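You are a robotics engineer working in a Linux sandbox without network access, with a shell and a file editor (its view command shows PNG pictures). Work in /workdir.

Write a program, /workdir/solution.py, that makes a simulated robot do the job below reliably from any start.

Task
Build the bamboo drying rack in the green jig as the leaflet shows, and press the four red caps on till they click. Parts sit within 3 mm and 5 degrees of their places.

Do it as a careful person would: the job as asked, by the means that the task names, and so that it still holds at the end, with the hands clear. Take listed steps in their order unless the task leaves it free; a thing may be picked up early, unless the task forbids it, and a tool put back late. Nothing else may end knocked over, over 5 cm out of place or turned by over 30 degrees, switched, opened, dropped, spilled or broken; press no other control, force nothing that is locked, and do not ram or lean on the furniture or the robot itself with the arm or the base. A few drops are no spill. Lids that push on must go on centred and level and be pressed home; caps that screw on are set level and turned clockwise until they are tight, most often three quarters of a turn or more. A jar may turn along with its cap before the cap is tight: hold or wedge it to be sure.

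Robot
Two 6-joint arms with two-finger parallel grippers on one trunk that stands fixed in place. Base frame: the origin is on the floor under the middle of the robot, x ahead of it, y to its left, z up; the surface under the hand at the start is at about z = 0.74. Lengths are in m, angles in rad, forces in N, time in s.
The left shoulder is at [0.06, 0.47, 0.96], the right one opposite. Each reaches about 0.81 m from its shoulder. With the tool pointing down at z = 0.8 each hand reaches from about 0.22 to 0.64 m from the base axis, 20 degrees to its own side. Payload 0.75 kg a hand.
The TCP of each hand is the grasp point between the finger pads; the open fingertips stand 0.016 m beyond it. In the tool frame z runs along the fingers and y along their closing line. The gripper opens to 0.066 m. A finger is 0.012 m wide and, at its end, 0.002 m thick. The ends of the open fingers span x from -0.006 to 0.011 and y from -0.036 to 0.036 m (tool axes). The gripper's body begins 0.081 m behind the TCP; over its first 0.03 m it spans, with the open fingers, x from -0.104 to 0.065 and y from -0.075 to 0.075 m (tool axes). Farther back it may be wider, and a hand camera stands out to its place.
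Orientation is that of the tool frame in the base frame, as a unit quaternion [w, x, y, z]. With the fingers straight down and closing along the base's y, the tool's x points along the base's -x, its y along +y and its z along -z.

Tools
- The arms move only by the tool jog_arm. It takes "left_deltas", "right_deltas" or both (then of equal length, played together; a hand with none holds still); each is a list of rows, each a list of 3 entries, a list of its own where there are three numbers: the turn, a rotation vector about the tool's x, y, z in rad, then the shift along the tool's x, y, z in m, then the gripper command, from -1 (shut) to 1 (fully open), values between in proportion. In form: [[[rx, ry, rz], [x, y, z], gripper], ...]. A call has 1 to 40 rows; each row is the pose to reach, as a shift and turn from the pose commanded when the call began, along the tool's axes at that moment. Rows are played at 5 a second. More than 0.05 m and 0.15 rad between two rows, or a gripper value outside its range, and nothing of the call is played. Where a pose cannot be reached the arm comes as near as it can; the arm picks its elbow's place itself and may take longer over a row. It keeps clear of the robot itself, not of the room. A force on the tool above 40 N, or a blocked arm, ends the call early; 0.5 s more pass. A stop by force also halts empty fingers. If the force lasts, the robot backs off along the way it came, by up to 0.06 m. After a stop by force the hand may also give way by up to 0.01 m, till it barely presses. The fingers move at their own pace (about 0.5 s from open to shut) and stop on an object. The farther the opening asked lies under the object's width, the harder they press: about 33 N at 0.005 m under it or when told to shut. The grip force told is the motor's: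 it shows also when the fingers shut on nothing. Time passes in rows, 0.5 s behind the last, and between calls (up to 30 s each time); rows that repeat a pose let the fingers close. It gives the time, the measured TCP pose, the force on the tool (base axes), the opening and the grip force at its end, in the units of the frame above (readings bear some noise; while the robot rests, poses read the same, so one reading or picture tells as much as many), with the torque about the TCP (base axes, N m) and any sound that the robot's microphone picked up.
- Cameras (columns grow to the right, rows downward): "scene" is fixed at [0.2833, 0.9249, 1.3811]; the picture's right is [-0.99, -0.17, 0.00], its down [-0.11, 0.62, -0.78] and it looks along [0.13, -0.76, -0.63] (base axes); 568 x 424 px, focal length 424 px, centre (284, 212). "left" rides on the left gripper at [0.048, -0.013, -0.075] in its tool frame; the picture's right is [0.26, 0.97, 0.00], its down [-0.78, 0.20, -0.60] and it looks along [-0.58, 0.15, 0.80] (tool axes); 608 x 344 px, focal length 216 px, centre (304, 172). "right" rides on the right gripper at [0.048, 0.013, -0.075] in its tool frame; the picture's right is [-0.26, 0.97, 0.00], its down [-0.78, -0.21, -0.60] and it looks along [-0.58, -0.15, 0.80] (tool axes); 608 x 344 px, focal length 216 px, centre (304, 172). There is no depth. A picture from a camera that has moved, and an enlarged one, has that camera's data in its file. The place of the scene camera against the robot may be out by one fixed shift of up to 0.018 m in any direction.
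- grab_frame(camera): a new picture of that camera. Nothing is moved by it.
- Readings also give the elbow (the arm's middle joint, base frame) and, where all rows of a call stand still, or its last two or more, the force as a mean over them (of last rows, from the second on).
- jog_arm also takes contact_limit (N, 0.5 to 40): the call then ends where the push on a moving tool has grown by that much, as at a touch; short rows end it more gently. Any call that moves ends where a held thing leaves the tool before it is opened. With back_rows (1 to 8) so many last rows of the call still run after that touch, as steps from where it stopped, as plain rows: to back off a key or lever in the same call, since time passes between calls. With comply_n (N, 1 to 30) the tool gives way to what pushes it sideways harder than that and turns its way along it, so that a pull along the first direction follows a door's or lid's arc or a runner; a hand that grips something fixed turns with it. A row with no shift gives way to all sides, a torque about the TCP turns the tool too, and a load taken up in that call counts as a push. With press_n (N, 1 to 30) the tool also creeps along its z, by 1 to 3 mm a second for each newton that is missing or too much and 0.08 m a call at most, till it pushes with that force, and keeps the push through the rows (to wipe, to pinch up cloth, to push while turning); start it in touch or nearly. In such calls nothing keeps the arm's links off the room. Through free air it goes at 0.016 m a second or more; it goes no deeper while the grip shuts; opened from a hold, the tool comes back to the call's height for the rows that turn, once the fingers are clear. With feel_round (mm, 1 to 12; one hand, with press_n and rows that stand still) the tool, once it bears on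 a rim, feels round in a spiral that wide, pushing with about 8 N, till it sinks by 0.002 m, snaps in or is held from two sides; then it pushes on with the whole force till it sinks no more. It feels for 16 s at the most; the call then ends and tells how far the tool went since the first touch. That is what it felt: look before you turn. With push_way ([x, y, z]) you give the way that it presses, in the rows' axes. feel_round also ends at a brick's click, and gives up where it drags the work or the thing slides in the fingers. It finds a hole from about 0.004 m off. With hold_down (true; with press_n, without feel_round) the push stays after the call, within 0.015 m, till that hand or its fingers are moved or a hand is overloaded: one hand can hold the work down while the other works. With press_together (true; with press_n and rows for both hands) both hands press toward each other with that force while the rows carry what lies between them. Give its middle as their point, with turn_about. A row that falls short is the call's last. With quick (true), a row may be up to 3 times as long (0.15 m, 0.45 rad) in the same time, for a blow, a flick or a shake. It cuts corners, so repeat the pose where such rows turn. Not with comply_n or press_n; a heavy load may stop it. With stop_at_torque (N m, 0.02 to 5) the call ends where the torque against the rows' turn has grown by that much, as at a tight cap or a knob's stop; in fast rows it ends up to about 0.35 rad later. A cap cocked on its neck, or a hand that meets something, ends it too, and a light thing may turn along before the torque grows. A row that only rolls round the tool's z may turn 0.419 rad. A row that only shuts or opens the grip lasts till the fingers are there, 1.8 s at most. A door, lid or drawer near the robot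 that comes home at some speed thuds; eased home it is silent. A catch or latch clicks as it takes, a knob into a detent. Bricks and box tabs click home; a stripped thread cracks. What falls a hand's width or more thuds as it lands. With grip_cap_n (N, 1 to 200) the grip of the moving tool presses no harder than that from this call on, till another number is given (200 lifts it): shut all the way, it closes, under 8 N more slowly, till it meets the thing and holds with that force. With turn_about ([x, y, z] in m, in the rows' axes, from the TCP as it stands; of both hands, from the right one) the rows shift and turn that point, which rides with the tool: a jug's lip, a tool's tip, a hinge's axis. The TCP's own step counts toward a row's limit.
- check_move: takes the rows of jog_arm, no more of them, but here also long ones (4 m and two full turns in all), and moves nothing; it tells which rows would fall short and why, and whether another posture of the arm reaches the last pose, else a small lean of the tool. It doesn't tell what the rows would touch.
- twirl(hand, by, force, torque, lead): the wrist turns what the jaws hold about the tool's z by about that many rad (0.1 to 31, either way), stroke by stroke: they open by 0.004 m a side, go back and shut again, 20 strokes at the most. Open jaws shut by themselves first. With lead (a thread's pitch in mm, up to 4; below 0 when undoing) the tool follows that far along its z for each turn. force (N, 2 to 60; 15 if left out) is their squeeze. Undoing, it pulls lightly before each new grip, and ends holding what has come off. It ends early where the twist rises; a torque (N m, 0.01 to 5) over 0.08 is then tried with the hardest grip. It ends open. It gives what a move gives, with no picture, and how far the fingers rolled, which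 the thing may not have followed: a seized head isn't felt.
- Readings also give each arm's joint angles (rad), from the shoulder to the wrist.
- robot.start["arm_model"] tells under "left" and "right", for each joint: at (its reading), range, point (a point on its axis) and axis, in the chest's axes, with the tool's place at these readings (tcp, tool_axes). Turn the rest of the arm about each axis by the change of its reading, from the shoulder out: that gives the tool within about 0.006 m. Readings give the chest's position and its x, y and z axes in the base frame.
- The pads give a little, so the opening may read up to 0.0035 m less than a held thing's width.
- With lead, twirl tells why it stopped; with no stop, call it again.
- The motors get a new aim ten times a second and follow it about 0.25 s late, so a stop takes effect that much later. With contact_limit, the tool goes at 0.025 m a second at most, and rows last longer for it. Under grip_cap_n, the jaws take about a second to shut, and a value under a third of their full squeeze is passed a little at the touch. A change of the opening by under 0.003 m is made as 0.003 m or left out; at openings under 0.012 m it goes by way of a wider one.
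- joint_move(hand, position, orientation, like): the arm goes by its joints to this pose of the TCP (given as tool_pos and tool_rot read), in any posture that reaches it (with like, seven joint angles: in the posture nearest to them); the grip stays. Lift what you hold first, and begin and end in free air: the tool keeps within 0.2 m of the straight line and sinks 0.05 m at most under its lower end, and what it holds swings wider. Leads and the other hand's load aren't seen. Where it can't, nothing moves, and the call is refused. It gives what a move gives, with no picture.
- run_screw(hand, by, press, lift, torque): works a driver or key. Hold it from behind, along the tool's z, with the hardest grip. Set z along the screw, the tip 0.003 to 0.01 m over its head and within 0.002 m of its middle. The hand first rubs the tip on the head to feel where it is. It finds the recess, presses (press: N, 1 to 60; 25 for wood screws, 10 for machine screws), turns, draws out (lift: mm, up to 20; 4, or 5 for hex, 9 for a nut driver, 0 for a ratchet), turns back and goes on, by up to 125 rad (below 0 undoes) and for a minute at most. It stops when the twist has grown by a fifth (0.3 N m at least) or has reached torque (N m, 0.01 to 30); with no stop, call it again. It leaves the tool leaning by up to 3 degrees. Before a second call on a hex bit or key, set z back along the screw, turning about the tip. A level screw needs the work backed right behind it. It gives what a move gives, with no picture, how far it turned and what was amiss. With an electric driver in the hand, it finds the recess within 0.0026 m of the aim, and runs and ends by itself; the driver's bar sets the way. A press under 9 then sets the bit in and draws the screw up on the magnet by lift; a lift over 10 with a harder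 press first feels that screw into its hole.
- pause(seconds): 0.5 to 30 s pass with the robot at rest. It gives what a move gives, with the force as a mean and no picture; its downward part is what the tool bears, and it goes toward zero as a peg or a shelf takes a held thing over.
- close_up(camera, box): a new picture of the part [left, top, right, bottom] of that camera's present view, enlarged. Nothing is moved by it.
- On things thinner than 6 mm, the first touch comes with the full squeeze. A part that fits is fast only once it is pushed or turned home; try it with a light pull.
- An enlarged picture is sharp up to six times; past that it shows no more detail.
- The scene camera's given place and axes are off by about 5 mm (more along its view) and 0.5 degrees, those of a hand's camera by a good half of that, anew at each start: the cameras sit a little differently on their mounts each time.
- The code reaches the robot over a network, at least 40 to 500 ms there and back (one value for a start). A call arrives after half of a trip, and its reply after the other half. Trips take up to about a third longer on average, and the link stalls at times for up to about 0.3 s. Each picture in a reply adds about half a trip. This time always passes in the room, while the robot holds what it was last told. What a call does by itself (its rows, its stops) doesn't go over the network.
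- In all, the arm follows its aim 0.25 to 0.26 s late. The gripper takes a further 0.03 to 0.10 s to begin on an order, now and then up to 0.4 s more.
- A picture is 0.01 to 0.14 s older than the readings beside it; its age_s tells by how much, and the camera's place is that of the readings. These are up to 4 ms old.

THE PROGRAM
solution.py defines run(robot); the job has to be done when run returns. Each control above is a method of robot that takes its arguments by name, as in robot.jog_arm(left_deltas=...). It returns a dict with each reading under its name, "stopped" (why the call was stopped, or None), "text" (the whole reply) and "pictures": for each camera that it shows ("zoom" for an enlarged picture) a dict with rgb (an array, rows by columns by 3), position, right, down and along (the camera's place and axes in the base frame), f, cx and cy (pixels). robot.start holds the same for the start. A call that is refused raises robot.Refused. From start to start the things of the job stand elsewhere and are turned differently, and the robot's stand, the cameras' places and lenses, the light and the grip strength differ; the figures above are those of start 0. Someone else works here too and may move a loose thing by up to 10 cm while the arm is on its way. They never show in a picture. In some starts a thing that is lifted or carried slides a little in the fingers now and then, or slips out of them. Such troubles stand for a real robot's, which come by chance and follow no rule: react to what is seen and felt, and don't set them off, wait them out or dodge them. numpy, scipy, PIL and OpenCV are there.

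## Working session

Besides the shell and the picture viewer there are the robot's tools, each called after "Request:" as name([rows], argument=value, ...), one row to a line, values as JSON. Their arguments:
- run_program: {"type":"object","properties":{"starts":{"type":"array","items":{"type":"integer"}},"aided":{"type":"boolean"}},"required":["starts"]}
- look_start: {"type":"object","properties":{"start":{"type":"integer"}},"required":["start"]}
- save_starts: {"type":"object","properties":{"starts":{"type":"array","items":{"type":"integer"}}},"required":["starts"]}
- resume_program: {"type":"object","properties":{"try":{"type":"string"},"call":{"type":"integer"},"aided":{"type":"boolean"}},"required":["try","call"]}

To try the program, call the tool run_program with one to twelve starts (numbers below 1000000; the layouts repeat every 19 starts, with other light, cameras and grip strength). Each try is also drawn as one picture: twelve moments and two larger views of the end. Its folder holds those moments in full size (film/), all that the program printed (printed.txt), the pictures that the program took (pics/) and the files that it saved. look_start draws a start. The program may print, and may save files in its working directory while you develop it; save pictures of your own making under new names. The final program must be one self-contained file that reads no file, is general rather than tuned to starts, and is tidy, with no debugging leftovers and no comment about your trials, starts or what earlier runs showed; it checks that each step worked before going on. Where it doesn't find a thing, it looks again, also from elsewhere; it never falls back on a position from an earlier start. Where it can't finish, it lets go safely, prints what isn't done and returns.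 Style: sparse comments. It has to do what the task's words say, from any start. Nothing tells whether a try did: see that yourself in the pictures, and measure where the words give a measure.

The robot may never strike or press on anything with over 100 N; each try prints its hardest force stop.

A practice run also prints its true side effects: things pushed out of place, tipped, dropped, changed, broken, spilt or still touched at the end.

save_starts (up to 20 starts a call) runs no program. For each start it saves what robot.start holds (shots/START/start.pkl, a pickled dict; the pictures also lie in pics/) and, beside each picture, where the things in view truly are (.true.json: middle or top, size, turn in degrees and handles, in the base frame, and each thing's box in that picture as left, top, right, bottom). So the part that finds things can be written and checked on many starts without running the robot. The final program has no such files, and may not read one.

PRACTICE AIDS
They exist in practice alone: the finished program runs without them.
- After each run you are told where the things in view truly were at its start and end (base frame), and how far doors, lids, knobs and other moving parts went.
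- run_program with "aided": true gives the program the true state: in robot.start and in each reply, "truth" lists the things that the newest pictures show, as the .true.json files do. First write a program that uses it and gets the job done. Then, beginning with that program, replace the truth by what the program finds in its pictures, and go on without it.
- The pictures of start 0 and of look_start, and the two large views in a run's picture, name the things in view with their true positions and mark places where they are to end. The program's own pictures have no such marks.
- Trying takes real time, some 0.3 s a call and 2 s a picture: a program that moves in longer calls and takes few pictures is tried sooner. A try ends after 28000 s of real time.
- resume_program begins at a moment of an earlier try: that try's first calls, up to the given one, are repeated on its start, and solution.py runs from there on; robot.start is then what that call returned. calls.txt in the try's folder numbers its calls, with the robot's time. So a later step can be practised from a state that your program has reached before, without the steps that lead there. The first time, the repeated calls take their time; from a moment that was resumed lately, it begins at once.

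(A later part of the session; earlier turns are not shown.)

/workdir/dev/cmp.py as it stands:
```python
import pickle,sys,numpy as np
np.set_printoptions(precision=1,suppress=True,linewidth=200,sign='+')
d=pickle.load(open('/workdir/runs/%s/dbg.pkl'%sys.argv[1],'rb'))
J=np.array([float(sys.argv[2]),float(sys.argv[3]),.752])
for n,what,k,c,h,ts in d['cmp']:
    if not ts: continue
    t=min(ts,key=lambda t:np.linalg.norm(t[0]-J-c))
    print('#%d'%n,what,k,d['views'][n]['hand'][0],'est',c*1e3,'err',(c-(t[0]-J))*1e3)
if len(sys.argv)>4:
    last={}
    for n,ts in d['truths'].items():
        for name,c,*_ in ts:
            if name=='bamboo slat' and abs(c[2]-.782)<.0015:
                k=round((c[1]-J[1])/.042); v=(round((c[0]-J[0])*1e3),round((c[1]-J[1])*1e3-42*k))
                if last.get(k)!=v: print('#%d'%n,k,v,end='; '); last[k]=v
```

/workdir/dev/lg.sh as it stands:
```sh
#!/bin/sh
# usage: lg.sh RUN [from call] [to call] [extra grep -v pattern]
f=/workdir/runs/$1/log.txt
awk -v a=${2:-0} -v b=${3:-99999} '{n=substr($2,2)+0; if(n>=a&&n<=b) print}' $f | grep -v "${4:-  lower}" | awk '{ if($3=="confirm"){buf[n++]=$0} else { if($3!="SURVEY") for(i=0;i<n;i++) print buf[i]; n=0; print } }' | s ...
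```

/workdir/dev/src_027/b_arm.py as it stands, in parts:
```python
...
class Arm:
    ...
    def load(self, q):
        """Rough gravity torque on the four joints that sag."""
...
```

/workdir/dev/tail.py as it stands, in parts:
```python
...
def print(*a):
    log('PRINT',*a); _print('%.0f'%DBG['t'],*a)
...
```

```bash
cd /workdir; cat > /tmp/j1.py <<'E'
import pickle,numpy as np,sys
np.set_printoptions(precision=1,suppress=True,linewidth=200,sign='+')
for run in ['027_start2','027_start6','027_start11','027_start18']:
    d=pickle.load(open('/workdir/runs/%s/dbg.pkl'%run,'rb'))['joints']
    for hand in ('left','right'):
        J=[j for j in d if j[1]==hand]
        X=[];
        for a,b in zip(J,J[1:]):
            if b[7].startswith('nudge/lower') and b[8][2,3]>0.80:
                X.append(np.r_[b[2]-b[3],b[3]-a[3],b[5]])
        X=np.array(X)
        out=''
        for k in range(6):
            e=X[:,k]*1e3; s=X[:,6+k]
            if k in(1,2):
                m=np.abs(s)>1e-3; L=X[m,12+k-1]
                A=np.c_[np.ones(m.sum()),L,np.sign(s[m])]
                c=np.linalg.lstsq(A,e[m],rcond=None)[0]; out+=' j%d %s sd %.1f n%d/%d|'%(k,c,np.std(e[m]-A@c),(s[m]>0).sum(),(s[m]<0).sum())
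            else:
                A=np.c_[np.ones(len(e)),np.sign(s)]; c=np.linalg.lstsq(A,e,rcond=None)[0]; out+=' j%d %s sd %.1f|'%(k,c,np.std(e-A@c))
        print(run,hand[0],out)
        mv=[np.r_[(b[8]-a[8])[:3,3]*1e3] for a,b in zip(J,J[1:]) if b[7].startswith('glide/take_up/centre')]
        if mv: print('   take_up moves',np.array(mv).round(1).tolist())
E
python /tmp/j1.py
```

```text
027_start2 l  j0 [-0.9 +0.7] sd 2.8| j1 [+4.3 -0.  +4.3] sd 2.6 n98/0| j2 [+2.1 -0.5 +4. ] sd 4.3 n60/4| j3 [-5.6 +0.5] sd 10.9| j4 [-0.8 +0.2] sd 4.6| j5 [+2.1 +0.2] sd 10.6|
   take_up moves [[0.5, -0.2, 0.0], [-0.0, -0.0, 0.0], [0.8, -0.8, 0.4], [0.7, -0.3, 0.1], [2.4, -1.3, 1.3], [0.4, -1.4, 0.5], [0.7, -0.4, 0.4], [0.3, 0.3, 0.0], [-0.1, -0.0, -0.0], [1.1, 0.4, 0.5], [1.2, 0.4, 1.3], [-0.3, -0.1, 0.2], [0.3, -0.1, 0.1], [1.2, -0.1, 1.2], [0.4, -0.3, 0.2], [0.1, -0.1, 0.2]]
027_start2 r  j0 [-0.3 +0.2] sd 1.6| j1 [+5.8 -0.7 +5.8] sd 3.2 n26/0| j2 [-11.   +4.7  +5.3] sd 3.5 n10/8| j3 [+1.7 +1.8] sd 10.4| j4 [-8.3 +0.6] sd 4.3| j5 [-1.1 +1. ] sd 7.5|
027_start6 l  j0 [+2.3 +0.6] sd 2.8| j1 [+8.  -1.8 +8.3] sd 2.3 n84/1| j2 [-24.5 +13.4  -0.1] sd 4.9 n52/3| j3 [-4.8 +2.8] sd 6.5| j4 [-1.8 +4.5] sd 5.9| j5 [+5.4 +2.8] sd 7.5|
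   take_up moves [[0.1, -0.2, -0.5], [1.0, -0.2, 0.4], [0.2, -0.3, 0.2], [0.9, 0.1, 0.4], [0.4, -0.1, 0.1], [0.1, -0.0, -0.1], [-0.2, 0.1, 0.1], [0.0, -0.1, -0.1], [1.0, -0.5, 0.7], [-0.0, -0.1, 0.1], [0.4, -0.3, -0.6], [0.3, -0.0, 0.0]]
027_start6 r  j0 [+1.9 +0.1] sd 2.4| j1 [+13.3  -2.3 +13.3] sd 2.9 n18/0| j2 [-14.7  +4.3  +3.4] sd 3.1 n10/3| j3 [+14.2  -1.2] sd 13.3| j4 [-4.4 -0.9] sd 4.6| j5 [-7.8 -1.9] sd 11.3|
027_start11 l  j0 [+0.9 +1. ] sd 2.5| j1 [+14.3  -1.7 +14.3] sd 5.5 n160/0| j2 [+1.  -1.2 +1.9] sd 5.3 n92/11| j3 [-10.3  +0.8] sd 12.3| j4 [+0.9 +1.2] sd 4.3| j5 [+6.2 +1.1] sd 11.1|
   take_up moves [[0.8, -0.3, 0.6], [0.4, -0.4, 0.4], [0.6, -0.3, 0.3], [-0.0, 0.1, 0.0], [-0.4, -0.0, 0.1], [0.1, 0.0, 0.1], [-0.4, 0.4, 0.5], [-1.3, -0.5, 0.6], [-0.5, 0.4, 0.4], [0.3, -0.4, 0.8], [-0.5, 0.4, 0.4], [0.6, -0.1, 0.1], [-0.4, 0.0, 0.1], [-0.0, 0.2, 0.2]]
027_start11 r  j0 [-1.3 +0.5] sd 1.7| j1 [+14.1  -2.6 +14.1] sd 3.6 n41/0| j2 [-11.2  +5.2  +4.5] sd 7.2 n35/3| j3 [-6.8 +1.6] sd 4.5| j4 [-8.  -0.3] sd 5.7| j5 [+5.9 +1.7] sd 5.0|
   take_up moves [[0.3, 0.2, 0.0], [0.5, 0.2, -0.2], [0.1, 0.0, -0.3], [0.4, 0.6, -0.2], [0.8, 0.5, 1.1], [0.6, 1.3, 0.2], [0.6, 1.1, 0.0], [0.5, 0.7, 0.3]]
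027_start18 l  j0 [-1.8 +1. ] sd 2.2| j1 [+9.5 -1.6 +9.5] sd 2.5 n106/0| j2 [-11.9  +5.1  +2.9] sd 5.2 n69/9| j3 [-11.2  +0.7] sd 9.5| j4 [-3.8 +0.2] sd 5.2| j5 [+5.2 +1.6] sd 8.7|
   take_up moves [[0.7, -0.3, 0.3], [0.3, -0.0, 0.2], [0.1, -0.4, 0.0], [-0.0, -0.1, -0.0], [0.1, -0.0, 0.1], [1.3, -0.1, 0.5], [0.4, -0.3, 0.1], [0.1, -0.2, -0.1], [-0.0, -0.4, -0.0], [0.1, -0.1, 0.3], [-0.5, 0.2, 0.2], [0.1, -0.1, 1.0]]
027_start18 r  j0 [-3.5 +1.1] sd 2.6| j1 [+16.5  -3.4 +16.5] sd 2.6 n25/0| j2 [-6.6 +3.8 +4.6] sd 4.0 n20/1| j3 [+5.5 +0.6] sd 12.4| j4 [-14.7  -2.4] sd 4.4| j5 [-5.3 -0.3] sd 10.2|
```

```bash
cd /workdir; dev/lg.sh 027_start11 120 250 | grep -v "   try\| try " | cut -c1-150; grep -E "#150 OFF" runs/027_start11/log.txt | cut -c100-500
```

```text
#121 confirm foot fit 93 [628.8 243.9 737.6] yaw -84.5 roll 0.1 pitch -0.0 share 0.77 shown 1.00 colour 0.76
#121 WAY direct foot [628.8 243.9 737.6] yaw -84.5 roll 0.1 pitch -0.0 left cost 2.5 lean 15 at [-24.1 0. 20. ] open 0.044 -> [405.1 240.5 751.9] yaw 
#123 pregrasp fit 97 [-0.2 -0.6 0.1] mm [-0. -0.1 -0.2] deg share 0.75 shown 0.00 colour 0.99
#135 picked foot gap 23.0
#139 in_hand fit 98 [0.5 -0.3 0.1] mm [-0.9 0.4 0.1] deg share 0.93 n 80
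#141 in_hand fit 99 [0.4 -0.4 0.2] mm [-0.7 0.5 0. ] deg share 0.86 n 72
#141 anchor [-1.1 -0.4 -1.3] mm [0. 0.1 -0.1] deg
#150 PRINT Trouble: a pose is out of reach.
#158 confirm foot fit 106 [405.6 -3.4 752.1] yaw 0.6 roll -0.3 pitch 0.1 share 0.87 shown 0.95 colour 0.56
#158 VERIFY foot True [-0.1 0.1 0. ] yaw 0.3 roll -0.0 pitch -0.0
#179 SURVEY {'foot': 1, 'rail': 2, 'slat': 5, 'cover': 2, 'cap': 4}
#184 confirm foot fit 141 [408. 239.8 757.3] yaw 0.6 roll -14.1 pitch 1.2 share 0.80 shown 1.00 colour 0.70
#184 VERIFY foot False [2.9 -0.7 5.4] yaw 0.4 roll -14.1 pitch 1.2
#184 WAY relay foot [408. 239.8 757.3] yaw 0.6 roll -14.1 pitch 1.2 left cost 0.4 lean 5 at [1. 0. 19.5] open 0.044 -> [405.4 118.5 751.9] yaw -44.8 r
#186 pregrasp fit 143 [0.4 -0.1 -0.6] mm [0.2 0. -0.3] deg share 0.81 shown 0.00 colour 0.99
#198 picked foot gap 23.2
#202 in_hand fit 144 [0.8 -0.6 -1.8] mm [0.2 -0.1 -0.3] deg share 0.65 n 53
#202 LOOSE 5 fit 145 [0.4 3.4 -4.8] mm [11.1 -3.3 -2.1] deg share 0.84 n 69
#221 confirm foot fit 146 [403.2 119.1 751.3] yaw -43.7 roll -0.2 pitch -0.2 share 0.80 shown 1.00 colour 0.60
#221 WAY direct foot [403.2 119.1 751.3] yaw -43.7 roll -0.2 pitch -0.2 left cost 0.6 lean 0 at [21. 0. 19.] open 0.044 -> [405.1 240.5 751.9] yaw 0.2
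#223 pregrasp fit 150 [0.6 -0.2 -0. ] mm [0.4 0. 0.1] deg share 0.83 shown 0.00 colour 1.00
#235 picked foot gap 23.0
#239 in_hand fit 151 [0.2 -0.3 -0.1] mm [-0.6 -0.2 -0.1] deg share 0.96 n 68
#241 in_hand fit 152 [1.6 -0.6 0.9] mm [-1. -1. -0.2] deg share 0.86 n 54
#241 anchor [-1.1 -0.2 -0.9] mm [-0.1 0.1 0.1] deg
```

```bash
cd /workdir; dev/lg.sh 027_start11 250 640 | grep -v "confirm\|anchor\|pregrasp" | cut -c1-125; python dev/cmp.py 027_start11 .41 .115 | grep sight | awk '{print $1,$3,$(NF-2),$(NF-1),$NF}' | tr '\n' ';'
```

```text
#252 slide [-3.7 -2.6 1.5] [0.1 -0.1 -0.6] lag 2.9 F [-4.8 1.9 1.7]
#253 slide [1.1 -1.9 2.1] [0.2 -0.7 -1. ] lag 4.9 F [-1.4 -7.2 7.7]
#254 slide [1.5 -1.2 3.7] [0.1 -0.8 -1.2] lag 7.9 F [-7. -1.9 8.2]
#255 slide [2.4 -0.6 4.1] [-0.2 -0.6 -0.9] lag 7.7 F [-1.7 2.7 7.2]
#256 seated foot [2.6 -0.4 3.8] yaw -0.9 roll -0.2 pitch 0.6 lag -1.4
#263 VERIFY foot True [0.6 0.5 0. ] yaw -0.3 roll -0.0 pitch -0.0
#267 WAY direct rail [404.6 383.9 738.8] yaw -4.5 roll -0.2 pitch -0.4 left cost 0.1 lean 5 at [-22. 0. 19.5] open 0.044 -> [
#280 picked rail gap 23.5
#284 in_hand fit 165 [-0.3 -0.1 -0.6] mm [-0.6 -0.3 -0.3] deg share 0.92 n 117
#284 try 1 fit 166 [-0.3 -0.1 -0.7] mm [-0.6 -0.3 -0.3] deg share 0.94 n 119
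#286 in_hand fit 167 [-0.3 -0.2 -0.6] mm [-0.6 -0.2 -0.3] deg share 0.96 n 122
#294 PECK rail stirred left -4.0
#295 in_hand fit 169 [-0.5 -0.1 -0.9] mm [-0.3 0.7 -0.2] deg share 0.88 n 106
#295 try 1 fit 170 [-0.6 -0.1 -0.9] mm [-0.3 0.8 -0.2] deg share 0.88 n 106
#295 PECK rail high end left -1.8
#296 PECK rail stirred left -6.1
#297 in_hand fit 171 [-0.6 -0.2 -0.6] mm [-0. 0.8 -0.4] deg share 0.83 n 96
#297 try 1 fit 172 [-0.9 -0.1 -1.1] mm [-0. 1.9 -0.2] deg share 0.91 n 105
#297 LOOSE 1 fit 172 [-0.9 -0.1 -1.1] mm [-0. 1.9 -0.2] deg share 0.91 n 105
#297 PECK rail high end left -1.3
#298 PECK rail stirred left -6.8
#299 in_hand fit 173 [-0.2 -0.1 -0.1] mm [-0. 0.5 -0.2] deg share 0.89 n 98
#299 try 1 fit 174 [-0.4 0. -0.4] mm [-0.1 1.2 0. ] deg share 0.93 n 106
#299 PECK rail high end left -1.3
#310 in_hand fit 175 [-0.2 -0.2 -0. ] mm [-0.5 0.6 -0.2] deg share 0.91 n 106
#310 try 1 fit 176 [-0.2 -0.2 -0. ] mm [-0.5 0.7 -0.2] deg share 0.91 n 107
#319 PECK rail stirred left -2.9
#320 PECK rail stirred left -6.7
#321 in_hand fit 178 [-0.1 -0.1 -0.1] mm [-0.1 0.5 -0.1] deg share 0.87 n 97
#321 try 1 fit 179 [-0.2 -0.1 -0.1] mm [-0.3 0.6 -0.1] deg share 0.89 n 99
#321 PECK rail high end left -5.2
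#330 PECK rail in left 0.7
#331 seated rail [-1. -0.2 0.6] yaw 0.2 roll 0.1 pitch -0.1 lag -2.2
#338 VERIFY rail True [1.1 -1.2 0.1] yaw -180.0 roll -0.0 pitch 0.1
#342 WAY direct rail [404.9 323.4 739.2] yaw -2.7 roll -0.2 pitch -0.5 left cost 0.0 lean 0 at [21. 0. 19.] open 0.044 -> [33
#356 picked rail gap 23.5
#360 in_hand fit 191 [-2.2 -0.7 -1.4] mm [0. -1.8 0.2] deg share 0.79 n 84
#360 try 1 fit 192 [-1.5 -0.4 -2.8] mm [-0.7 -2.4 -0. ] deg share 0.80 n 85
#362 in_hand fit 193 [-2.1 -0.8 -1.4] mm [-0.2 -1.6 0.1] deg share 0.83 n 88
#362 try 1 fit 194 [-1.6 -0.4 -2.6] mm [-0.9 -2.3 -0.1] deg share 0.79 n 85
#371 PECK rail stirred left -3.8
#372 in_hand fit 196 [-2.4 -0.8 -1.1] mm [-0.4 -1.3 0.3] deg share 0.81 n 83
#372 try 1 fit 197 [-1.6 -0.5 -2.5] mm [-1.2 -2.3 -0. ] deg share 0.79 n 83
#372 PECK rail high end left -2.4
#383 PECK rail in left 3.3
#400 in_hand fit 198 [-2.2 -0.7 -1.2] mm [0.3 -0.9 0.3] deg share 0.84 n 90
#400 try 1 fit 199 [-1.8 -0.6 -2.1] mm [0.4 -1.2 0.3] deg share 0.79 n 84
#412 PECK rail stirred left 3.3
#413 PECK rail stirred left 3.2
#414 PECK rail stirred left 3.1
#415 PECK rail stirred left 3.2
#416 PECK rail stirred left 3.1
#417 PECK rail stirred left 2.9
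#418 PECK rail stirred left 2.6
#428 in_hand fit 201 [-2. -0.3 -1.3] mm [-0.7 0.3 0.2] deg share 0.77 n 82
#428 try 1 fit 202 [-2. -0.3 -1.3] mm [-0.7 0.3 0.2] deg share 0.78 n 83
#428 try 10 fit 203 [-1.9 -0.4 -1.4] mm [-0.9 0.2 0.2] deg share 0.78 n 83
#428 try 10 fit 204 [-1.9 -0.4 -1.4] mm [-1.1 0.2 0.2] deg share 0.78 n 83
#428 try 10 fit 205 [-1.9 -0.4 -1.4] mm [-1.2 0.2 0.1] deg share 0.77 n 82
#439 PECK rail stirred left -2.2
#440 PECK rail stirred left -4.2
#441 in_hand fit 207 [-2.1 -0.5 -1. ] mm [-1.2 0.4 0.1] deg share 0.80 n 82
#441 try 1 fit 208 [-2.1 -0.5 -0.9] mm [-1.1 0.5 0.2] deg share 0.78 n 79
#441 PECK rail high end left -2.7
#452 PECK rail in left 2.7
#453 seated rail [-0.1 -0.3 2.8] yaw -0.0 roll -0.2 pitch -0.1 lag -2.9
#460 VERIFY rail True [0.3 -1.2 0.2] yaw 179.8 roll -0.0 pitch -0.0
#464 WAY direct slat [401.5 -89.4 753.2] yaw 0.0 roll -4.4 pitch -0.5 left cost 3.8 lean 30 at [-27. 0. 17.9] open 0.044 -> [
#475 picked slat gap 23.0
#477 TEXT stopped in row 5 (left hand): the held thing left the tool; the commanded pose is now the measured one 
#477 OFF left [14.5 7.4 26.4] mm [-1.8 0.7 0.9] deg q [1.18, 1.06, 0.65, -0.43, 1.21, 1.3] rows 6 
#477 PRINT Trouble: the left arm stopped.
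#485 VERIFY rail True [-1.2 0.1 -0.2] yaw 180.0 roll 0.0 pitch 0.0
#485 VERIFY rail False [0.2 -0.8 -4.2] yaw 179.8 roll -0.1 pitch -0.1
#506 SURVEY {'foot': 0, 'rail': 1, 'slat': 5, 'cover': 2, 'cap': 4}
#511 VERIFY rail True [-0.6 -1.1 0. ] yaw 179.8 roll -0.0 pitch 0.0
#515 WAY direct slat [398. -81.9 752.5] yaw -0.2 roll -0.2 pitch -0.6 left cost 6.4 lean 30 at [-48. 0. 17.9] open 0.044 -> [
#527 picked slat gap 23.0
#531 in_hand fit 271 [0.1 -1. 2.2] mm [0.1 0.2 -0.6] deg share 0.91 n 73
#531 try 1 fit 272 [-2.2 0.1 -0.3] mm [0.5 1.3 -0.1] deg share 0.86 n 66
#533 in_hand fit 273 [-1.7 -0.2 0.2] mm [0.7 0.6 -0.4] deg share 0.86 n 64
#533 try 1 fit 274 [-2.2 0.1 -0.3] mm [0.7 1.4 -0.1] deg share 0.85 n 63
#541 PECK slat stirred left -4.5
#542 in_hand fit 276 [-2.4 -0.5 0.3] mm [0.9 1.7 -0.4] deg share 0.84 n 61
#542 try 1 fit 277 [-2.8 0.1 -0.7] mm [0.7 2.6 0.1] deg share 0.83 n 60
#542 PECK slat high end left -2.7
#545 PECK slat in left 1.2
#546 in_hand fit 278 [-1.5 -0. -0.3] mm [0.4 1.1 -0.7] deg share 0.77 n 56
#546 try 1 fit 279 [-1.8 0.5 -1.1] mm [0.5 1.7 -0.3] deg share 0.79 n 55
#546 try 10 fit 280 [-1.9 0.4 -0.9] mm [0.5 1.7 -0.3] deg share 0.80 n 53
#546 try 10 fit 281 [1.9 -0.5 0.8] mm [0.1 0.8 -0.8] deg share 0.86 n 67
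#546 try 10 fit 282 [2. -0.5 0.8] mm [0.1 0.8 -0.8] deg share 0.82 n 70
#559 seated slat [0.6 -0.3 2.8] yaw -0.0 roll -1.0 pitch 1.3 lag 1.8
#566 VERIFY slat False [4. -0.1 -1.1] yaw -0.2 roll 0.0 pitch -0.1
#570 VERIFY slat False [4. -0.1 -1.2] yaw -0.2 roll -0.5 pitch -0.3
#570 WAY direct slat [409.2 202.3 776.7] yaw -0.1 roll -0.5 pitch -0.3 left cost 0.6 lean 0 at [21. 0. 17.] open 0.044 -> [40
#583 picked slat gap 23.0
#584 in_hand fit 295 [0.3 -0.1 1. ] mm [0.3 0.5 0.1] deg share 0.95 n 57
#605 VERIFY slat False [2.9 0.8 -0.3] yaw -0.3 roll 0.0 pitch -0.0
#609 VERIFY slat False [2.4 0.9 -0.2] yaw -0.2 roll -0.0 pitch -0.0
#609 WAY direct slat [407.6 203.4 777.8] yaw -0.0 roll -0.0 pitch -0.0 left cost 0.6 lean 0 at [21. 0. 17.] open 0.044 -> [40
#622 picked slat gap 23.0
#623 in_hand fit 310 [-0. -0.2 0.3] mm [0.1 0.7 0.2] deg share 0.97 n 35
#98 foot [-0.5 -0.2 -0.9];#141 foot -0.1 +1. ];#241 foot [+1.1 +0. +0.6];#286 rail [+0.4 +0.9 -1.4];#310 rail [-0.2 +1.1 -0.1];#362 rail [-0.8 +2.8 +3.3];#400 rail [-0.1 +3. +3.9];#428 rail [-0.2 +2.8 +2.3];#533 slat [-3. +0.8 -1.8];#546 slat [-2.9 -1.1 -1.1];#584 slat [-1.9 -3.3 +2.9];#623 slat [-0.9 -2.7 +2.2];#705 slat [+0.7 -2.3 +0.5];#717 slat [+0.9 -0.9 +0.3];#791 slat -1.2 +1. ];#809 slat [+0.1 -1.2 +1.2];#841 slat [-1.2 +0.1 +0.1];#851 slat [+0.6 +0.3 -0.1];#893 slat [-0.8 +0.7 +1.4];#904 slat [-0.8 -0. +1.3];#963 slat [+1. -2. -1.4];#1006 cover [+1. +0.8 +0.4];#1037 cover [+0.4 +0.3 +1.8];#1084 cover [+0.5 +1.5 +1.7];#1179 cap [+2.1 +0.3 -0.5];#1274 cap [+1.8 +0.7 -0.1];#1347 cap +0.2 +0. ];#1397 cap [+0.1 -1.2 +2.1];
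```

```bash
cd /workdir; dev/lg.sh 027_start11 0 1500 | grep -E "anchor|adjust" | cut -c1-70 | awk '{printf "%s | ", $0} NR%2==0{print ""}'; grep -E "#(584|362) " runs/027_start11/log.txt | cut -c1-150; python - <<'E'
import pickle
d=pickle.load(open('/workdir/runs/027_start11/dbg.pkl','rb'))
for i,f in enumerate(d['fits']):
    if f['views'][0][0] in (584,362) : print(i,f['views'][0][0],f['pieces'][0][0],round(f['share'],2),[len(m) for m in f['matches']])
E
```

```text
#53 adjust 24 cost 166 [405.5 118.4 752.1] yaw 0.1 roll 0.0 pitch 0.0 | #53 adjust 24 cost 163 [405.4 118.5 751.9] yaw 0.2 roll 0.0 pitch 0.0 | 
#98 anchor [0.2 -0.7 0.7] mm [-0. 0. 0.1] deg | #141 anchor [-1.1 -0.4 -1.3] mm [0. 0.1 -0.1] deg | 
#241 anchor [-1.1 -0.2 -0.9] mm [-0.1 0.1 0.1] deg | #286 anchor [-0. 0. 0.] mm [-0.1 0. -0.1] deg | 
#310 anchor [0. -0. -0.] mm [-0.1 -0. -0.1] deg | #362 anchor [0.2 -0.8 -0.1] mm [-0.1 0. 0. ] deg | 
#400 anchor [0.4 -1.9 -0.4] mm [-0. 0. -0.] deg | #428 anchor [0.2 -1.6 -0.6] mm [0. 0. -0.] deg | 
#533 anchor [0.3 -0.4 -0.5] mm [-0. 0. 0.] deg | #546 anchor [-0. 1.4 -0.2] mm [-0. 0.1 -0. ] deg | 
#584 anchor [2. 2.1 -2.7] mm [-0.2 0. -0.1] deg | #623 anchor [0.6 1.7 -2. ] mm [-0.2 0. -0.1] deg | 
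#705 anchor [0. 1.4 -0.6] mm [-0.2 -0. -0. ] deg | #717 anchor [-0.2 0.8 -0.1] mm [0. 0. 0.] deg | 
#791 anchor [-0.2 0.9 0. ] mm [0.1 0.1 -0. ] deg | #809 anchor [0.7 0.4 -0.3] mm [0.1 -0.1 0.1] deg | 
#841 anchor [1.6 -0.2 0.6] mm [0. -0. 0.] deg | #851 anchor [1.6 -1. 0.3] mm [0. 0. 0.] deg | 
#893 anchor [2.2 -0.4 -0. ] mm [0.2 -0.1 -0.1] deg | #904 anchor [2.4 -0.2 -0.1] mm [-0. -0. -0.1] deg | 
#963 anchor [-0.2 0.7 2.1] mm [-0.2 0.1 -0.1] deg | #1006 anchor [-0.7 -0.3 -0.3] mm [-0. 0. -0.1] deg | 
#1037 anchor [-0.8 -0.5 -0.1] mm [-0. -0. -0.1] deg | #1084 anchor [-0.7 -1.4 -0.1] mm [0. -0. -0.] deg | 
#1179 anchor [-1.4 -0.2 -0.8] mm [0. -0. 0.1] deg | #1274 anchor [-1.6 -0.3 -0. ] mm [0. -0. 0.1] deg | 
#1347 anchor [0.4 0.3 0.3] mm [-0.1 -0. 0. ] deg | #1397 anchor [-0.2 -0.3 -0.9] mm [-0. -0. -0.] deg | 
 590.1 #362 in_hand fit 193 [-2.1 -0.8 -1.4] mm [-0.2 -1.6  0.1] deg share 0.83 n 88
 590.1 #362    try 1 fit 194 [-1.6 -0.4 -2.6] mm [-0.9 -2.3 -0.1] deg share 0.79 n 85
 590.1 #362 anchor [ 0.2 -0.8 -0.1] mm [-0.1  0.   0. ] deg
 590.1 #362   lower [ -2.4   0.4 -58.7] [0.29, 0.09, 0.12] lag 4.7 free 3.4 F [0.8 0.2 2.8]
 914.6 #584 in_hand fit 295 [ 0.3 -0.1  1. ] mm [0.3 0.5 0.1] deg share 0.95 n 57
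 914.6 #584 anchor [ 2.   2.1 -2.7] mm [-0.2  0.  -0.1] deg
193 362 rail 0.83 [100]
194 362 rail 0.79 [100]
195 362 jig 0.91 [186]
295 584 slat 0.95 [60]
296 584 jig 0.76 [107]
```

```bash
cd /workdir && wc -l dev/src/* && cat dev/build.sh && cat dev/tail.py
```

```text
  105 dev/src/a_geom.py
  231 dev/src/b_arm.py
  164 dev/src/c_shapes.py
   40 dev/src/d_colour.py
  270 dev/src/e_vision.py
  138 dev/src/e_world.py
  174 dev/src/f_calib.py
  132 dev/src/g_bench.py
  210 dev/src/h_plan.py
  520 dev/src/i_build.py
 1984 total
#!/bin/sh
cd /workdir && cat dev/src/*.py dev/tail.py > solution.py && sed -i "s/^LIMIT=2500/LIMIT=${1:-2500}/" solution.py && python -m py_compile solution.py


import pickle, time, traceback, sys
np.set_printoptions(precision=1,suppress=True,linewidth=200)
DBG=dict(t=0,n=0,views=[],fits=[],stop=None)
def log(*a):
    DBG.setdefault('f',open('log.txt','a')).write('%6.1f #%d '%(DBG['t'],DBG['n'])+' '.join(str(x) for x in a)+'\n'); DBG['f'].flush()
def six(T):
    v=untwist(T); return '%s mm %s deg'%(v[:3]*1e3,v[3:]/DEG)
def where(T): return '%s yaw %.1f roll %.1f pitch %.1f'%(T[:3,3]*1e3,heading(T)/DEG,roll_of(T)/DEG,np.arcsin(T[2,0])/DEG)
KIND={'dowelled foot':'foot','notched rail':'rail','green cover strip':'cover','bamboo slat':'slat','dowel cap':'cap'}
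def compare(what,part,T):
    if not DBG.get('truth'): return
    c=apply(T,[0,0,{'foot':.027}.get(part.kind,part.shape.height/2)])
    DBG.setdefault('cmp',[]).append((DBG['n'],what,part.kind,c,heading(T),[(t['centre'],t['yaw']) for t in DBG['truth'] if KIND.get(t['name'])==part.kind]))
def trace(kind,*a):
    if kind=='view':
        a[0].n=DBG['n']; DBG['views'].append(a[0])
    elif kind=='fit':
        f=a[0]; f.id=len(DBG['fits'])
        DBG['fits'].append(dict(T=f.T,share=f.share,pieces=[(s.name,o) for s,o in a[1]],views=[(v.n,v.T,v.f,v.centre) for v in a[2]],matches=[m[1].astype(np.float32) for m in a[3]],errors=a[4]))
    elif kind=='jog':
        r=a[1]; DBG['t']=r['t']
        extra=[l for l in r['text'].splitlines() if not l.startswith(('left_','right_','chest','t:'))]
        if r['stopped'] or any('sound' in l or 'click' in l or 'thud' in l or 'hear' in l for l in extra): log('TEXT',r['stopped'],extra)
    elif kind in('played','short'):
        arm,r,path=a; DBG.setdefault('joints',[]).append((DBG['n'],arm.hand,arm.solve(arm.command,arm.q)[0],arm.q,arm.trail.copy(),arm.load(arm.q),arm.gap,sys._getframe(2).f_code.co_name+'/'+sys._getframe(3).f_code.co_name+'/'+sys._getframe(4).f_code.co_name,arm.tool)); d=untwist(inv(arm.command)@arm.fk(arm.q))
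        if kind=='short' or (norm(d[:3])>0.03 and len(path)>3) or norm(d[3:])>0.08:
            log('OFF',arm.hand,six(inv(arm.command)@arm.fk(arm.q)),'q',arm.q.round(2).tolist(),'rows',len(path),[l for l in r['text'].splitlines() if not l.startswith(('left_','right_','chest','t:'))])
            DBG.setdefault('paths',{})[DBG['n']]=path
    elif kind=='adjust':
        e,r=a
        if len(e.sightings)>19: log('adjust',len(e.sightings),'cost %.0f'%r.cost,where(e.jig))
    elif kind=='confirm': log('confirm',a[0],'fit',a[1].id,where(a[1].T),'share %.2f shown %.2f colour %.2f'%(a[1].share,a[2],a[3]))
    elif kind=='survey': log('SURVEY',{k:len(a[0].loose(k)) for k in SHAPES})
    elif kind=='lower': log('  lower',a[1]*1e3,(a[2]/DEG).round(2).tolist(),'lag %.1f free %.1f'%(a[0].lag*1e3,a[3]),'F',a[0].force)
    elif kind=='wiggle': log('  wiggle',a[2]*1e3,six(inv(a[1])@a[0].tool),'lag %.1f'%(a[0].lag*1e3))
    elif kind=='slide': log('  slide',(a[0].tool[:3,3]-a[1][:3,3])*1e3,rotvec(a[0].tool[:3,:3]@a[1][:3,:3].T)/DEG,'lag %.1f'%(a[0].lag*1e3),'F',a[0].force)
    elif kind=='seated': log('seated',a[1].kind,where(inv(a[2])@a[1].T),'lag %.1f'%(a[0].lag*1e3))
    elif kind=='peck': log('PECK',a[0],a[1],'left %.1f'%(a[2]*1e3))
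    elif kind=='press': log('  press',(a[0].tool[:3,3]-a[1][:3,3])*1e3,'lag %.1f'%(a[0].lag*1e3),'F',a[0].force,'gap %.1f'%(a[0].gap*1e3),a[0].heard)
    elif kind=='pregrasp': log('pregrasp fit',a[1].id,six(inv(a[0].T)@a[1].T),'share %.2f shown %.2f colour %.2f'%(a[1].share,a[2],a[3]))
    elif kind=='picked': log('picked',a[1].kind,'gap %.1f'%(a[0].gap*1e3))
    elif kind=='in_hand': log(a[0],'fit',a[1].id,six(inv(a[2])@a[1].T),'share %.2f n %d'%(a[1].share,a[1].support))
    elif kind=='anchor':
        log('anchor',six(inv(a[1])@a[0]@a[1])); compare('sight',a[2],inv(a[0]@a[1])@a[3])
    elif kind=='verify':
        log('VERIFY',a[1].kind,a[1].placed,where(inv(a[0].jig@a[2])@a[1].T)); compare('verify',a[1],inv(a[0].jig)@a[1].T)
    elif kind=='way':
        w=a[1]
        if w: log('WAY',a[2],a[0].kind,where(a[0].T),w.arm.hand,'cost %.1f'%w.cost,'lean %.0f'%(np.arccos(-w.grip[2,2])/DEG),'at',w.grip[:3,3]*1e3,'open',w.opening,'->',where(w.end))
_print=print
def print(*a):
    log('PRINT',*a); _print('%.0f'%DBG['t'],*a)
class Counting:
    def __init__(s,r): s.r=r; s.start=r.start; s.Refused=r.Refused
    def __getattr__(s,k):
        def f(**kw):
            DBG['n']+=1
            if DBG['n']>LIMIT: raise SystemExit
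            r=getattr(s.r,k)(**kw)
            if r.get('truth'):
                DBG['truth']=r['truth']; DBG.setdefault('truths',{})[DBG['n']]=[(t['name'],t['centre'],t.get('yaw'),t.get('tilt')) for t in r['truth']]
            return r
        return f
LIMIT=2500
_run=run
def run(robot):
    t0=time.process_time()
    try: _run(Counting(robot))
    except SystemExit: _print('call limit')
    except Exception: _print(traceback.format_exc()[-900:])
    _print('cpu %.0f'%(time.process_time()-t0))
    pickle.dump(dict(joints=DBG.get('joints'),cmp=DBG.get('cmp'),truths=DBG.get('truths'),paths=DBG.get('paths'),fits=DBG['fits'],views={v.n:dict(f=v.f,centre=v.centre,T=v.T,gap=getattr(v,'gap',0),hand=v.arm.hand if v.arm else None,tint=v.arm.tint if v.arm else None,lens=v.arm.lens() if v.arm else None) for v in DBG['views']}),open('dbg.pkl','wb'))
```

```bash
cd /workdir && cat dev/src/a_geom* dev/src/b_arm*
```

```text
"""Builds the bamboo drying rack: feet, rails, slats, cover strips, caps."""
from collections import Counter, namedtuple
from contextlib import suppress
from functools import lru_cache
from itertools import cycle

import cv2
import numpy as np
from numpy.linalg import norm
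from scipy.optimize import least_squares

MM = 1e-3
DEG = np.pi / 180
DOWN = np.diag([-1.0, 1.0, -1.0])
HANDS = ("left", "right")


class Trouble(Exception):
    """A step went wrong and can be tried again."""


class Missing(Exception):
    """The job cannot go on."""


# ---------------------------------------------------------------- geometry

def rot(v):
    return cv2.Rodrigues(np.asarray(v, float))[0]


def rotvec(R):
    s = np.array([R[2, 1] - R[1, 2], R[0, 2] - R[2, 0], R[1, 0] - R[0, 1]]) / 2
    angle = np.arctan2(norm(s), (np.trace(R) - 1) / 2)
    if angle > 3:
        return cv2.Rodrigues(np.ascontiguousarray(R))[0].ravel()
    return s / np.sinc(angle / np.pi)


def rx(a):
    return rot([a, 0, 0])


def ry(a):
    return rot([0, a, 0])


def rz(a):
    return rot([0, 0, a])


def pose(R=None, p=(0, 0, 0)):
    T = np.eye(4)
    T[:3, 3] = p
    if R is not None:
        T[:3, :3] = R
    return T


def shift(x=0.0, y=0.0, z=0.0):
    return pose(None, (x, y, z))


def twist(v):
    return pose(rot(v[3:]), v[:3])


def untwist(T):
    return np.r_[T[:3, 3], rotvec(T[:3, :3])]


def moved(T, v):
    """The pose shifted along, and turned on the spot about, the base's axes."""
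    return pose(rot(v[3:]) @ T[:3, :3], T[:3, 3] + v[:3])


def inv(T):
    return pose(T[:3, :3].T, -T[:3, :3].T @ T[:3, 3])


def apply(T, P):
    return np.asarray(P) @ T[:3, :3].T + T[:3, 3]


def square(R):
    u, _, v = np.linalg.svd(R)
    return u @ v


def quat_matrix(q):
    v = np.array(q[1:], float)
    return rot(v / max(norm(v), 1e-12) * 2 * np.arctan2(norm(v), q[0]))


def heading(T):
    return np.arctan2(T[1, 0], T[0, 0])


def wrap(a):
    return (a + np.pi) % (2 * np.pi) - np.pi


def unit(v):
    return v / (norm(v, axis=-1, keepdims=True) + 1e-12)


# ---------------------------------------------------------------- arms

JOINTS = [0, 1, 3, 4, 5, 6]
OPEN = 0.066
STIFFNESS = np.array([43, 265, 227, 10, 37, 10])
FRICTION = np.array([0, 0.007, 0.007, 0, 0.002, 0])
LIMIT_MARGIN = np.array([0.12, 0.03, 0.12, 0.12, 0.12, 0.12])
# Joint offsets, sag per joint torque, camera mount: expected value and spread.
CAL_MEAN = np.r_[np.zeros(6), np.array([0.02, 0.02, 0.1, 0.15]) * DEG, np.zeros(6)]
CAL_SPREAD = np.r_[np.array([0.7, 0.7, 0.7, 2, 2.5, 5]) * DEG, np.array([0.04, 0.04, 0.2, 0.2]) * DEG,
                   [3 * MM] * 3, [0.35 * DEG] * 3]


class Arm:
    """One arm. Poses are true ones: the readings, corrected by the calibration."""

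    def __init__(self, robot, hand):
        start = robot.start
        model = start["arm_model"][hand]
        chest = pose(np.array(start["chest axes"]).T, start["chest position"])
        self.robot, self.hand = robot, hand
        self.side = 1 if hand == "left" else -1
        self.q0 = np.array(model["at"])[JOINTS]
        self.limits = np.array(model["range"])[JOINTS]
        self.points = apply(chest, np.array(model["point"])[JOINTS])
        self.axes = unit(np.array(model["axis"])[JOINTS] @ chest[:3, :3].T)
        self.tool0 = pose(square(chest[:3, :3] @ np.array(model["tool_axes"]).T), apply(chest, model["tcp"]))
        self.shoulder = self.points[1]
        self.wrist = apply(inv(self.tool0), self.points[4])
        self.span = norm(self.points[2] - self.points[1]) + norm(self.points[4] - self.points[2])
        self.mount = inv(self.tool0) @ camera_pose(start["pictures"][hand])
        self.cal = CAL_MEAN.copy()
        self.opening = OPEN
        self.heard = ""
        self.tint = None
        self.trail = np.zeros(6)
        self.read(start)
        self.command = self.fk(self.q)

    def chain(self, q):
        T, points, axes = np.eye(4), [], []
        for point, axis, angle in zip(self.points, self.axes, q - self.q0):
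            points.append(T[:3, :3] @ point + T[:3, 3])
            axes.append(T[:3, :3] @ axis)
            R = rot(axis * angle)
            T = T @ pose(R, point - R @ point)
        return T @ self.tool0, np.array(points), np.array(axes)

    def fk(self, q):
        return self.chain(q)[0]

    def linearise(self, q, goal):
        T, points, axes = self.chain(q)
        J = np.vstack([np.cross(axes, T[:3, 3] - points).T, axes.T])
        return J, np.r_[goal[:3, 3] - T[:3, 3], rotvec(goal[:3, :3] @ T[:3, :3].T)]

    def solve(self, goal, q):
        for _ in range(30):
            J, e = self.linearise(q, goal)
            if np.abs(e).max() < 1e-6:
                break
            step = np.linalg.solve(J.T @ J + 1e-6 * np.eye(6), J.T @ e)
            q = q + step * min(1, 0.4 / np.abs(step).max())
        return q, np.abs(e).max() < 1e-4

    def stretch(self, T):
        return norm(apply(T, self.wrist) - self.shoulder)

    def effort(self, T):
        """How awkward the tool poses are; infinite where they, or the poses above them, are out of reach."""
        out = T[..., :3, :3] @ self.wrist + T[..., :3, 3] - self.shoulder
        level = norm(out[..., :2], axis=-1)
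        stretch = np.hypot(level, np.maximum(np.abs(out[..., 2]), np.abs(out[..., 2] + 0.08)))
        aside = np.abs(wrap(np.arctan2(-T[..., 1, 0], -T[..., 0, 0]) - np.arctan2(out[..., 1], out[..., 0])))
        cost = (np.maximum(stretch - 0.53, 0) / 0.045) ** 2 + (aside / 2.2) ** 4
        return np.where((stretch < self.span - 0.013) & (level > 0.21) & (aside < 2.8), cost, np.inf)

    def posture(self, T):
        """Joint angles with the elbow up and the wrist bent down, or None."""
        if not 0.2 < self.stretch(T) < self.span - 0.008:
            return None
        w, w0 = apply(T, self.wrist) - self.shoulder, self.points[4] - self.shoulder
        swing = wrap(np.arctan2(w[1], w[0]) - np.arctan2(w0[1], w0[0]))
        q = self.q0.copy()
        q[0] += swing * self.axes[0, 2]
        q[5] = wrap(q[5] + (heading(T) - heading(self.tool0) - swing) * np.sign(self.axes[5, 2]))
        q, found = self.solve(T, q)
        q[5] = wrap(q[5])
        inside = (q > self.limits[:, 0] + 0.12).all() and (q < self.limits[:, 1] - LIMIT_MARGIN).all()
        return q if found and inside and q[4] > 0.22 and abs(q[3]) < 1.45 and q[2] > 0.3 else None

    def raised(self, T, height):
        """The pose above T at that height, or as near to it as the arm reaches."""
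        out = unit((T[:3, 3] - self.shoulder) * [1, 1, 0])
        for aside in (0, -0.01, 0.01, -0.02, 0.02, -0.04, 0.04):
            above = shift(*out[:2] * aside, height - T[2, 3]) @ T
            if self.posture(above) is not None:
                return above
        return T

    def load(self, q):
        """Rough gravity torque on the four joints that sag."""
        T, points, axes = self.chain(q)
        torque = np.zeros(6)
        for at, weight, last in (((points[1] + points[2]) / 2, 7.8, 2), ((points[2] + points[4]) / 2, 6.9, 3),
                                 ((points[4] + T[:3, 3]) / 2, 8.8, 6)):
            torque[:last] += (axes * np.cross(at - points, [0, 0, -weight])).sum(1)[:last]
        return torque[1:5]

    def bend(self, load, cal):
        return cal[:6] + np.r_[0, cal[6:10] * load, 0]

    def true_tool(self, q):
        return self.fk(q + self.bend(self.load(q), self.cal))

    def lens(self, cal=None):
        return self.mount @ twist((self.cal if cal is None else cal)[10:])

    @property
    def tool(self):
        return self.true_tool(self.q)

    @property
    def lag(self):
        """How far the tool stands above its command."""
        return self.fk(self.q)[2, 3] - self.command[2, 3]

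    def read(self, reply):
        h = self.hand
        q = np.array(reply[h + "_joint angles"])[JOINTS]
        J, e = self.linearise(q, pose(quat_matrix(reply[h + "_tool_rot"]), reply[h + "_tool_pos"]))
        w = np.repeat([1e-4, 7e-4], 3) ** -2
        self.q = q + np.linalg.solve(J.T @ (J * w[:, None]) + np.eye(6) / 8e-4 ** 2, J.T @ (w * e))
        self.gap = reply[h + "_finger_gap"]
        self.force = np.array(reply[h + "_wrist_force"])
        self.heard += " ".join(line for line in reply["text"].splitlines() if line.startswith(("sound", "heard")))

    def play(self, path, **options):
        """Plays motor poses as rows."""
        for i in range(0, len(path), 40):
            grip = float(np.clip(2 * self.opening / OPEN - 1, -1, 1))
            steps = [untwist(inv(self.command) @ T).round(7) for T in path[i:i + 40]]
            rows = [[s[3:].tolist(), s[:3].tolist(), grip] for s in steps]
            reply = self.robot.jog_arm(**{self.hand + "_deltas": rows}, **options)
            self.read(reply)
            trace("jog", self, reply)
            self.command = self.command @ twist(steps[-1])
            astray = norm(rotvec(self.command[:3, :3].T @ self.fk(self.q)[:3, :3])) > 0.3
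            if reply["stopped"] or astray or "out of reach" in reply["text"]:
                trace("short", self, reply, path)
                self.command = self.fk(self.q)
                raise Trouble(f"the {self.hand} arm stopped" if reply["stopped"] else "a pose is out of reach")
        trace("played", self, reply, path)

    def motor_pose(self, T, force=(0, 0, 0)):
        """The pose to command so that the tool stands at T and pushes with that force."""
        q = self.posture(T)
        if q is None:
            raise Trouble("a pose is out of reach")
        q = q - self.bend(self.load(q), self.cal) + force @ self.linearise(q, T)[0][:3] / STIFFNESS
        return self.fk(q), q

    def between(self, A, B, spin, n):
        """Poses on the way: the wrist swings round the shoulder while the tool keeps its tilt and height."""
        a, b = apply(A, self.wrist) - self.shoulder, apply(B, self.wrist) - self.shoulder
        swing = wrap(np.arctan2(b[1], b[0]) - np.arctan2(a[1], a[0]))
        rest = rotvec(rz(-spin) @ B[:3, :3] @ A[:3, :3].T)
        most = max(norm(a), norm(b), self.span - 0.015)
        path = []
        for t in np.arange(1, n + 1) / n:
            R = rz(t * spin) @ rot(t * rest) @ A[:3, :3]
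            out = rz(t * swing) @ (a + t * (rz(-swing) @ b - a))
            out[2] = A[2, 3] + t * (B[2, 3] - A[2, 3]) + R[2] @ self.wrist - self.shoulder[2]
            out[:2] *= min(1, np.sqrt(most ** 2 - out[2] ** 2) / norm(out[:2]))
            path.append(pose(R, self.shoulder + out - R @ self.wrist))
        return path

    def route(self, goals, pace):
        path, A, qa = [], self.command, self.q
        for goal in goals:
            B, qb = self.motor_pose(goal)
            spin = (qb - qa)[[0, 5]] @ np.sign(self.axes[[0, 5], 2])
            spin += wrap(heading(B) - heading(A) - spin)
            rough = [A] + self.between(A, B, spin, 12)
            steps = np.array([untwist(inv(S) @ T) for S, T in zip(rough, rough[1:])])
            rows = max(norm(steps[:, :3], axis=1).max() / pace, norm(steps[:, 3:], axis=1).max() / min(0.125, 5 * pace))
            path += self.between(A, B, spin, int(12 * rows) + 1)
            A, qa = B, qb
        return path

    def move(self, *goals, pace=0.03):
        path = self.route(goals, pace)
        self.play(path + path[-1:])

    def nudge(self, step, turn=(0, 0, 0), rows=1):
        self.play([moved(self.command, np.r_[step, turn] * t) for t in np.arange(1, rows + 1) / rows])

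    def friction(self):
        return FRICTION + [0, 0.0007 * self.load(self.q)[0], 0, 0, 0, 0]

    def note_trail(self, before):
        """Learns, from a free step that began at these angles, how far the joints stand off their command."""
        step = self.q - before
        trail = self.solve(self.command, self.q)[0] - self.q - np.sign(step) * self.friction()
        self.trail += 0.7 * (trail - self.trail) * ((np.abs(step) > 7e-4) | (FRICTION == 0))

    def take_up(self, way=(0, 0, 0)):
        """Sheds all load and takes up the joints' friction, so that the tool sets off straight along the way."""
        turns = np.linalg.solve(self.linearise(self.q, self.command)[0], np.r_[way, 0, 0, 0])
        self.glide(self.fk(self.q + self.trail + np.sign(turns) * self.friction()), (0.5, 1, 1))

    def glide(self, B, shares):
        self.play([self.command @ twist(untwist(inv(self.command) @ B) * t) for t in shares])

    def yielding(self, force):
        """The shift and turn of the command that make the tool push with that force."""
        J = self.linearise(self.q, self.command)[0]
        return J @ (force @ J[:3] / STIFFNESS)

    def set_fingers(self, opening, **options):
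        self.opening = opening
        self.play([self.command] * 3, **options)

    def picture(self, box=None):
        if box is None:
            reply = self.robot.grab_frame(camera=self.hand)
        else:
            reply = self.robot.close_up(camera=self.hand, box=[int(v) for v in box])
        return View(next(iter(reply["pictures"].values())), self)
```

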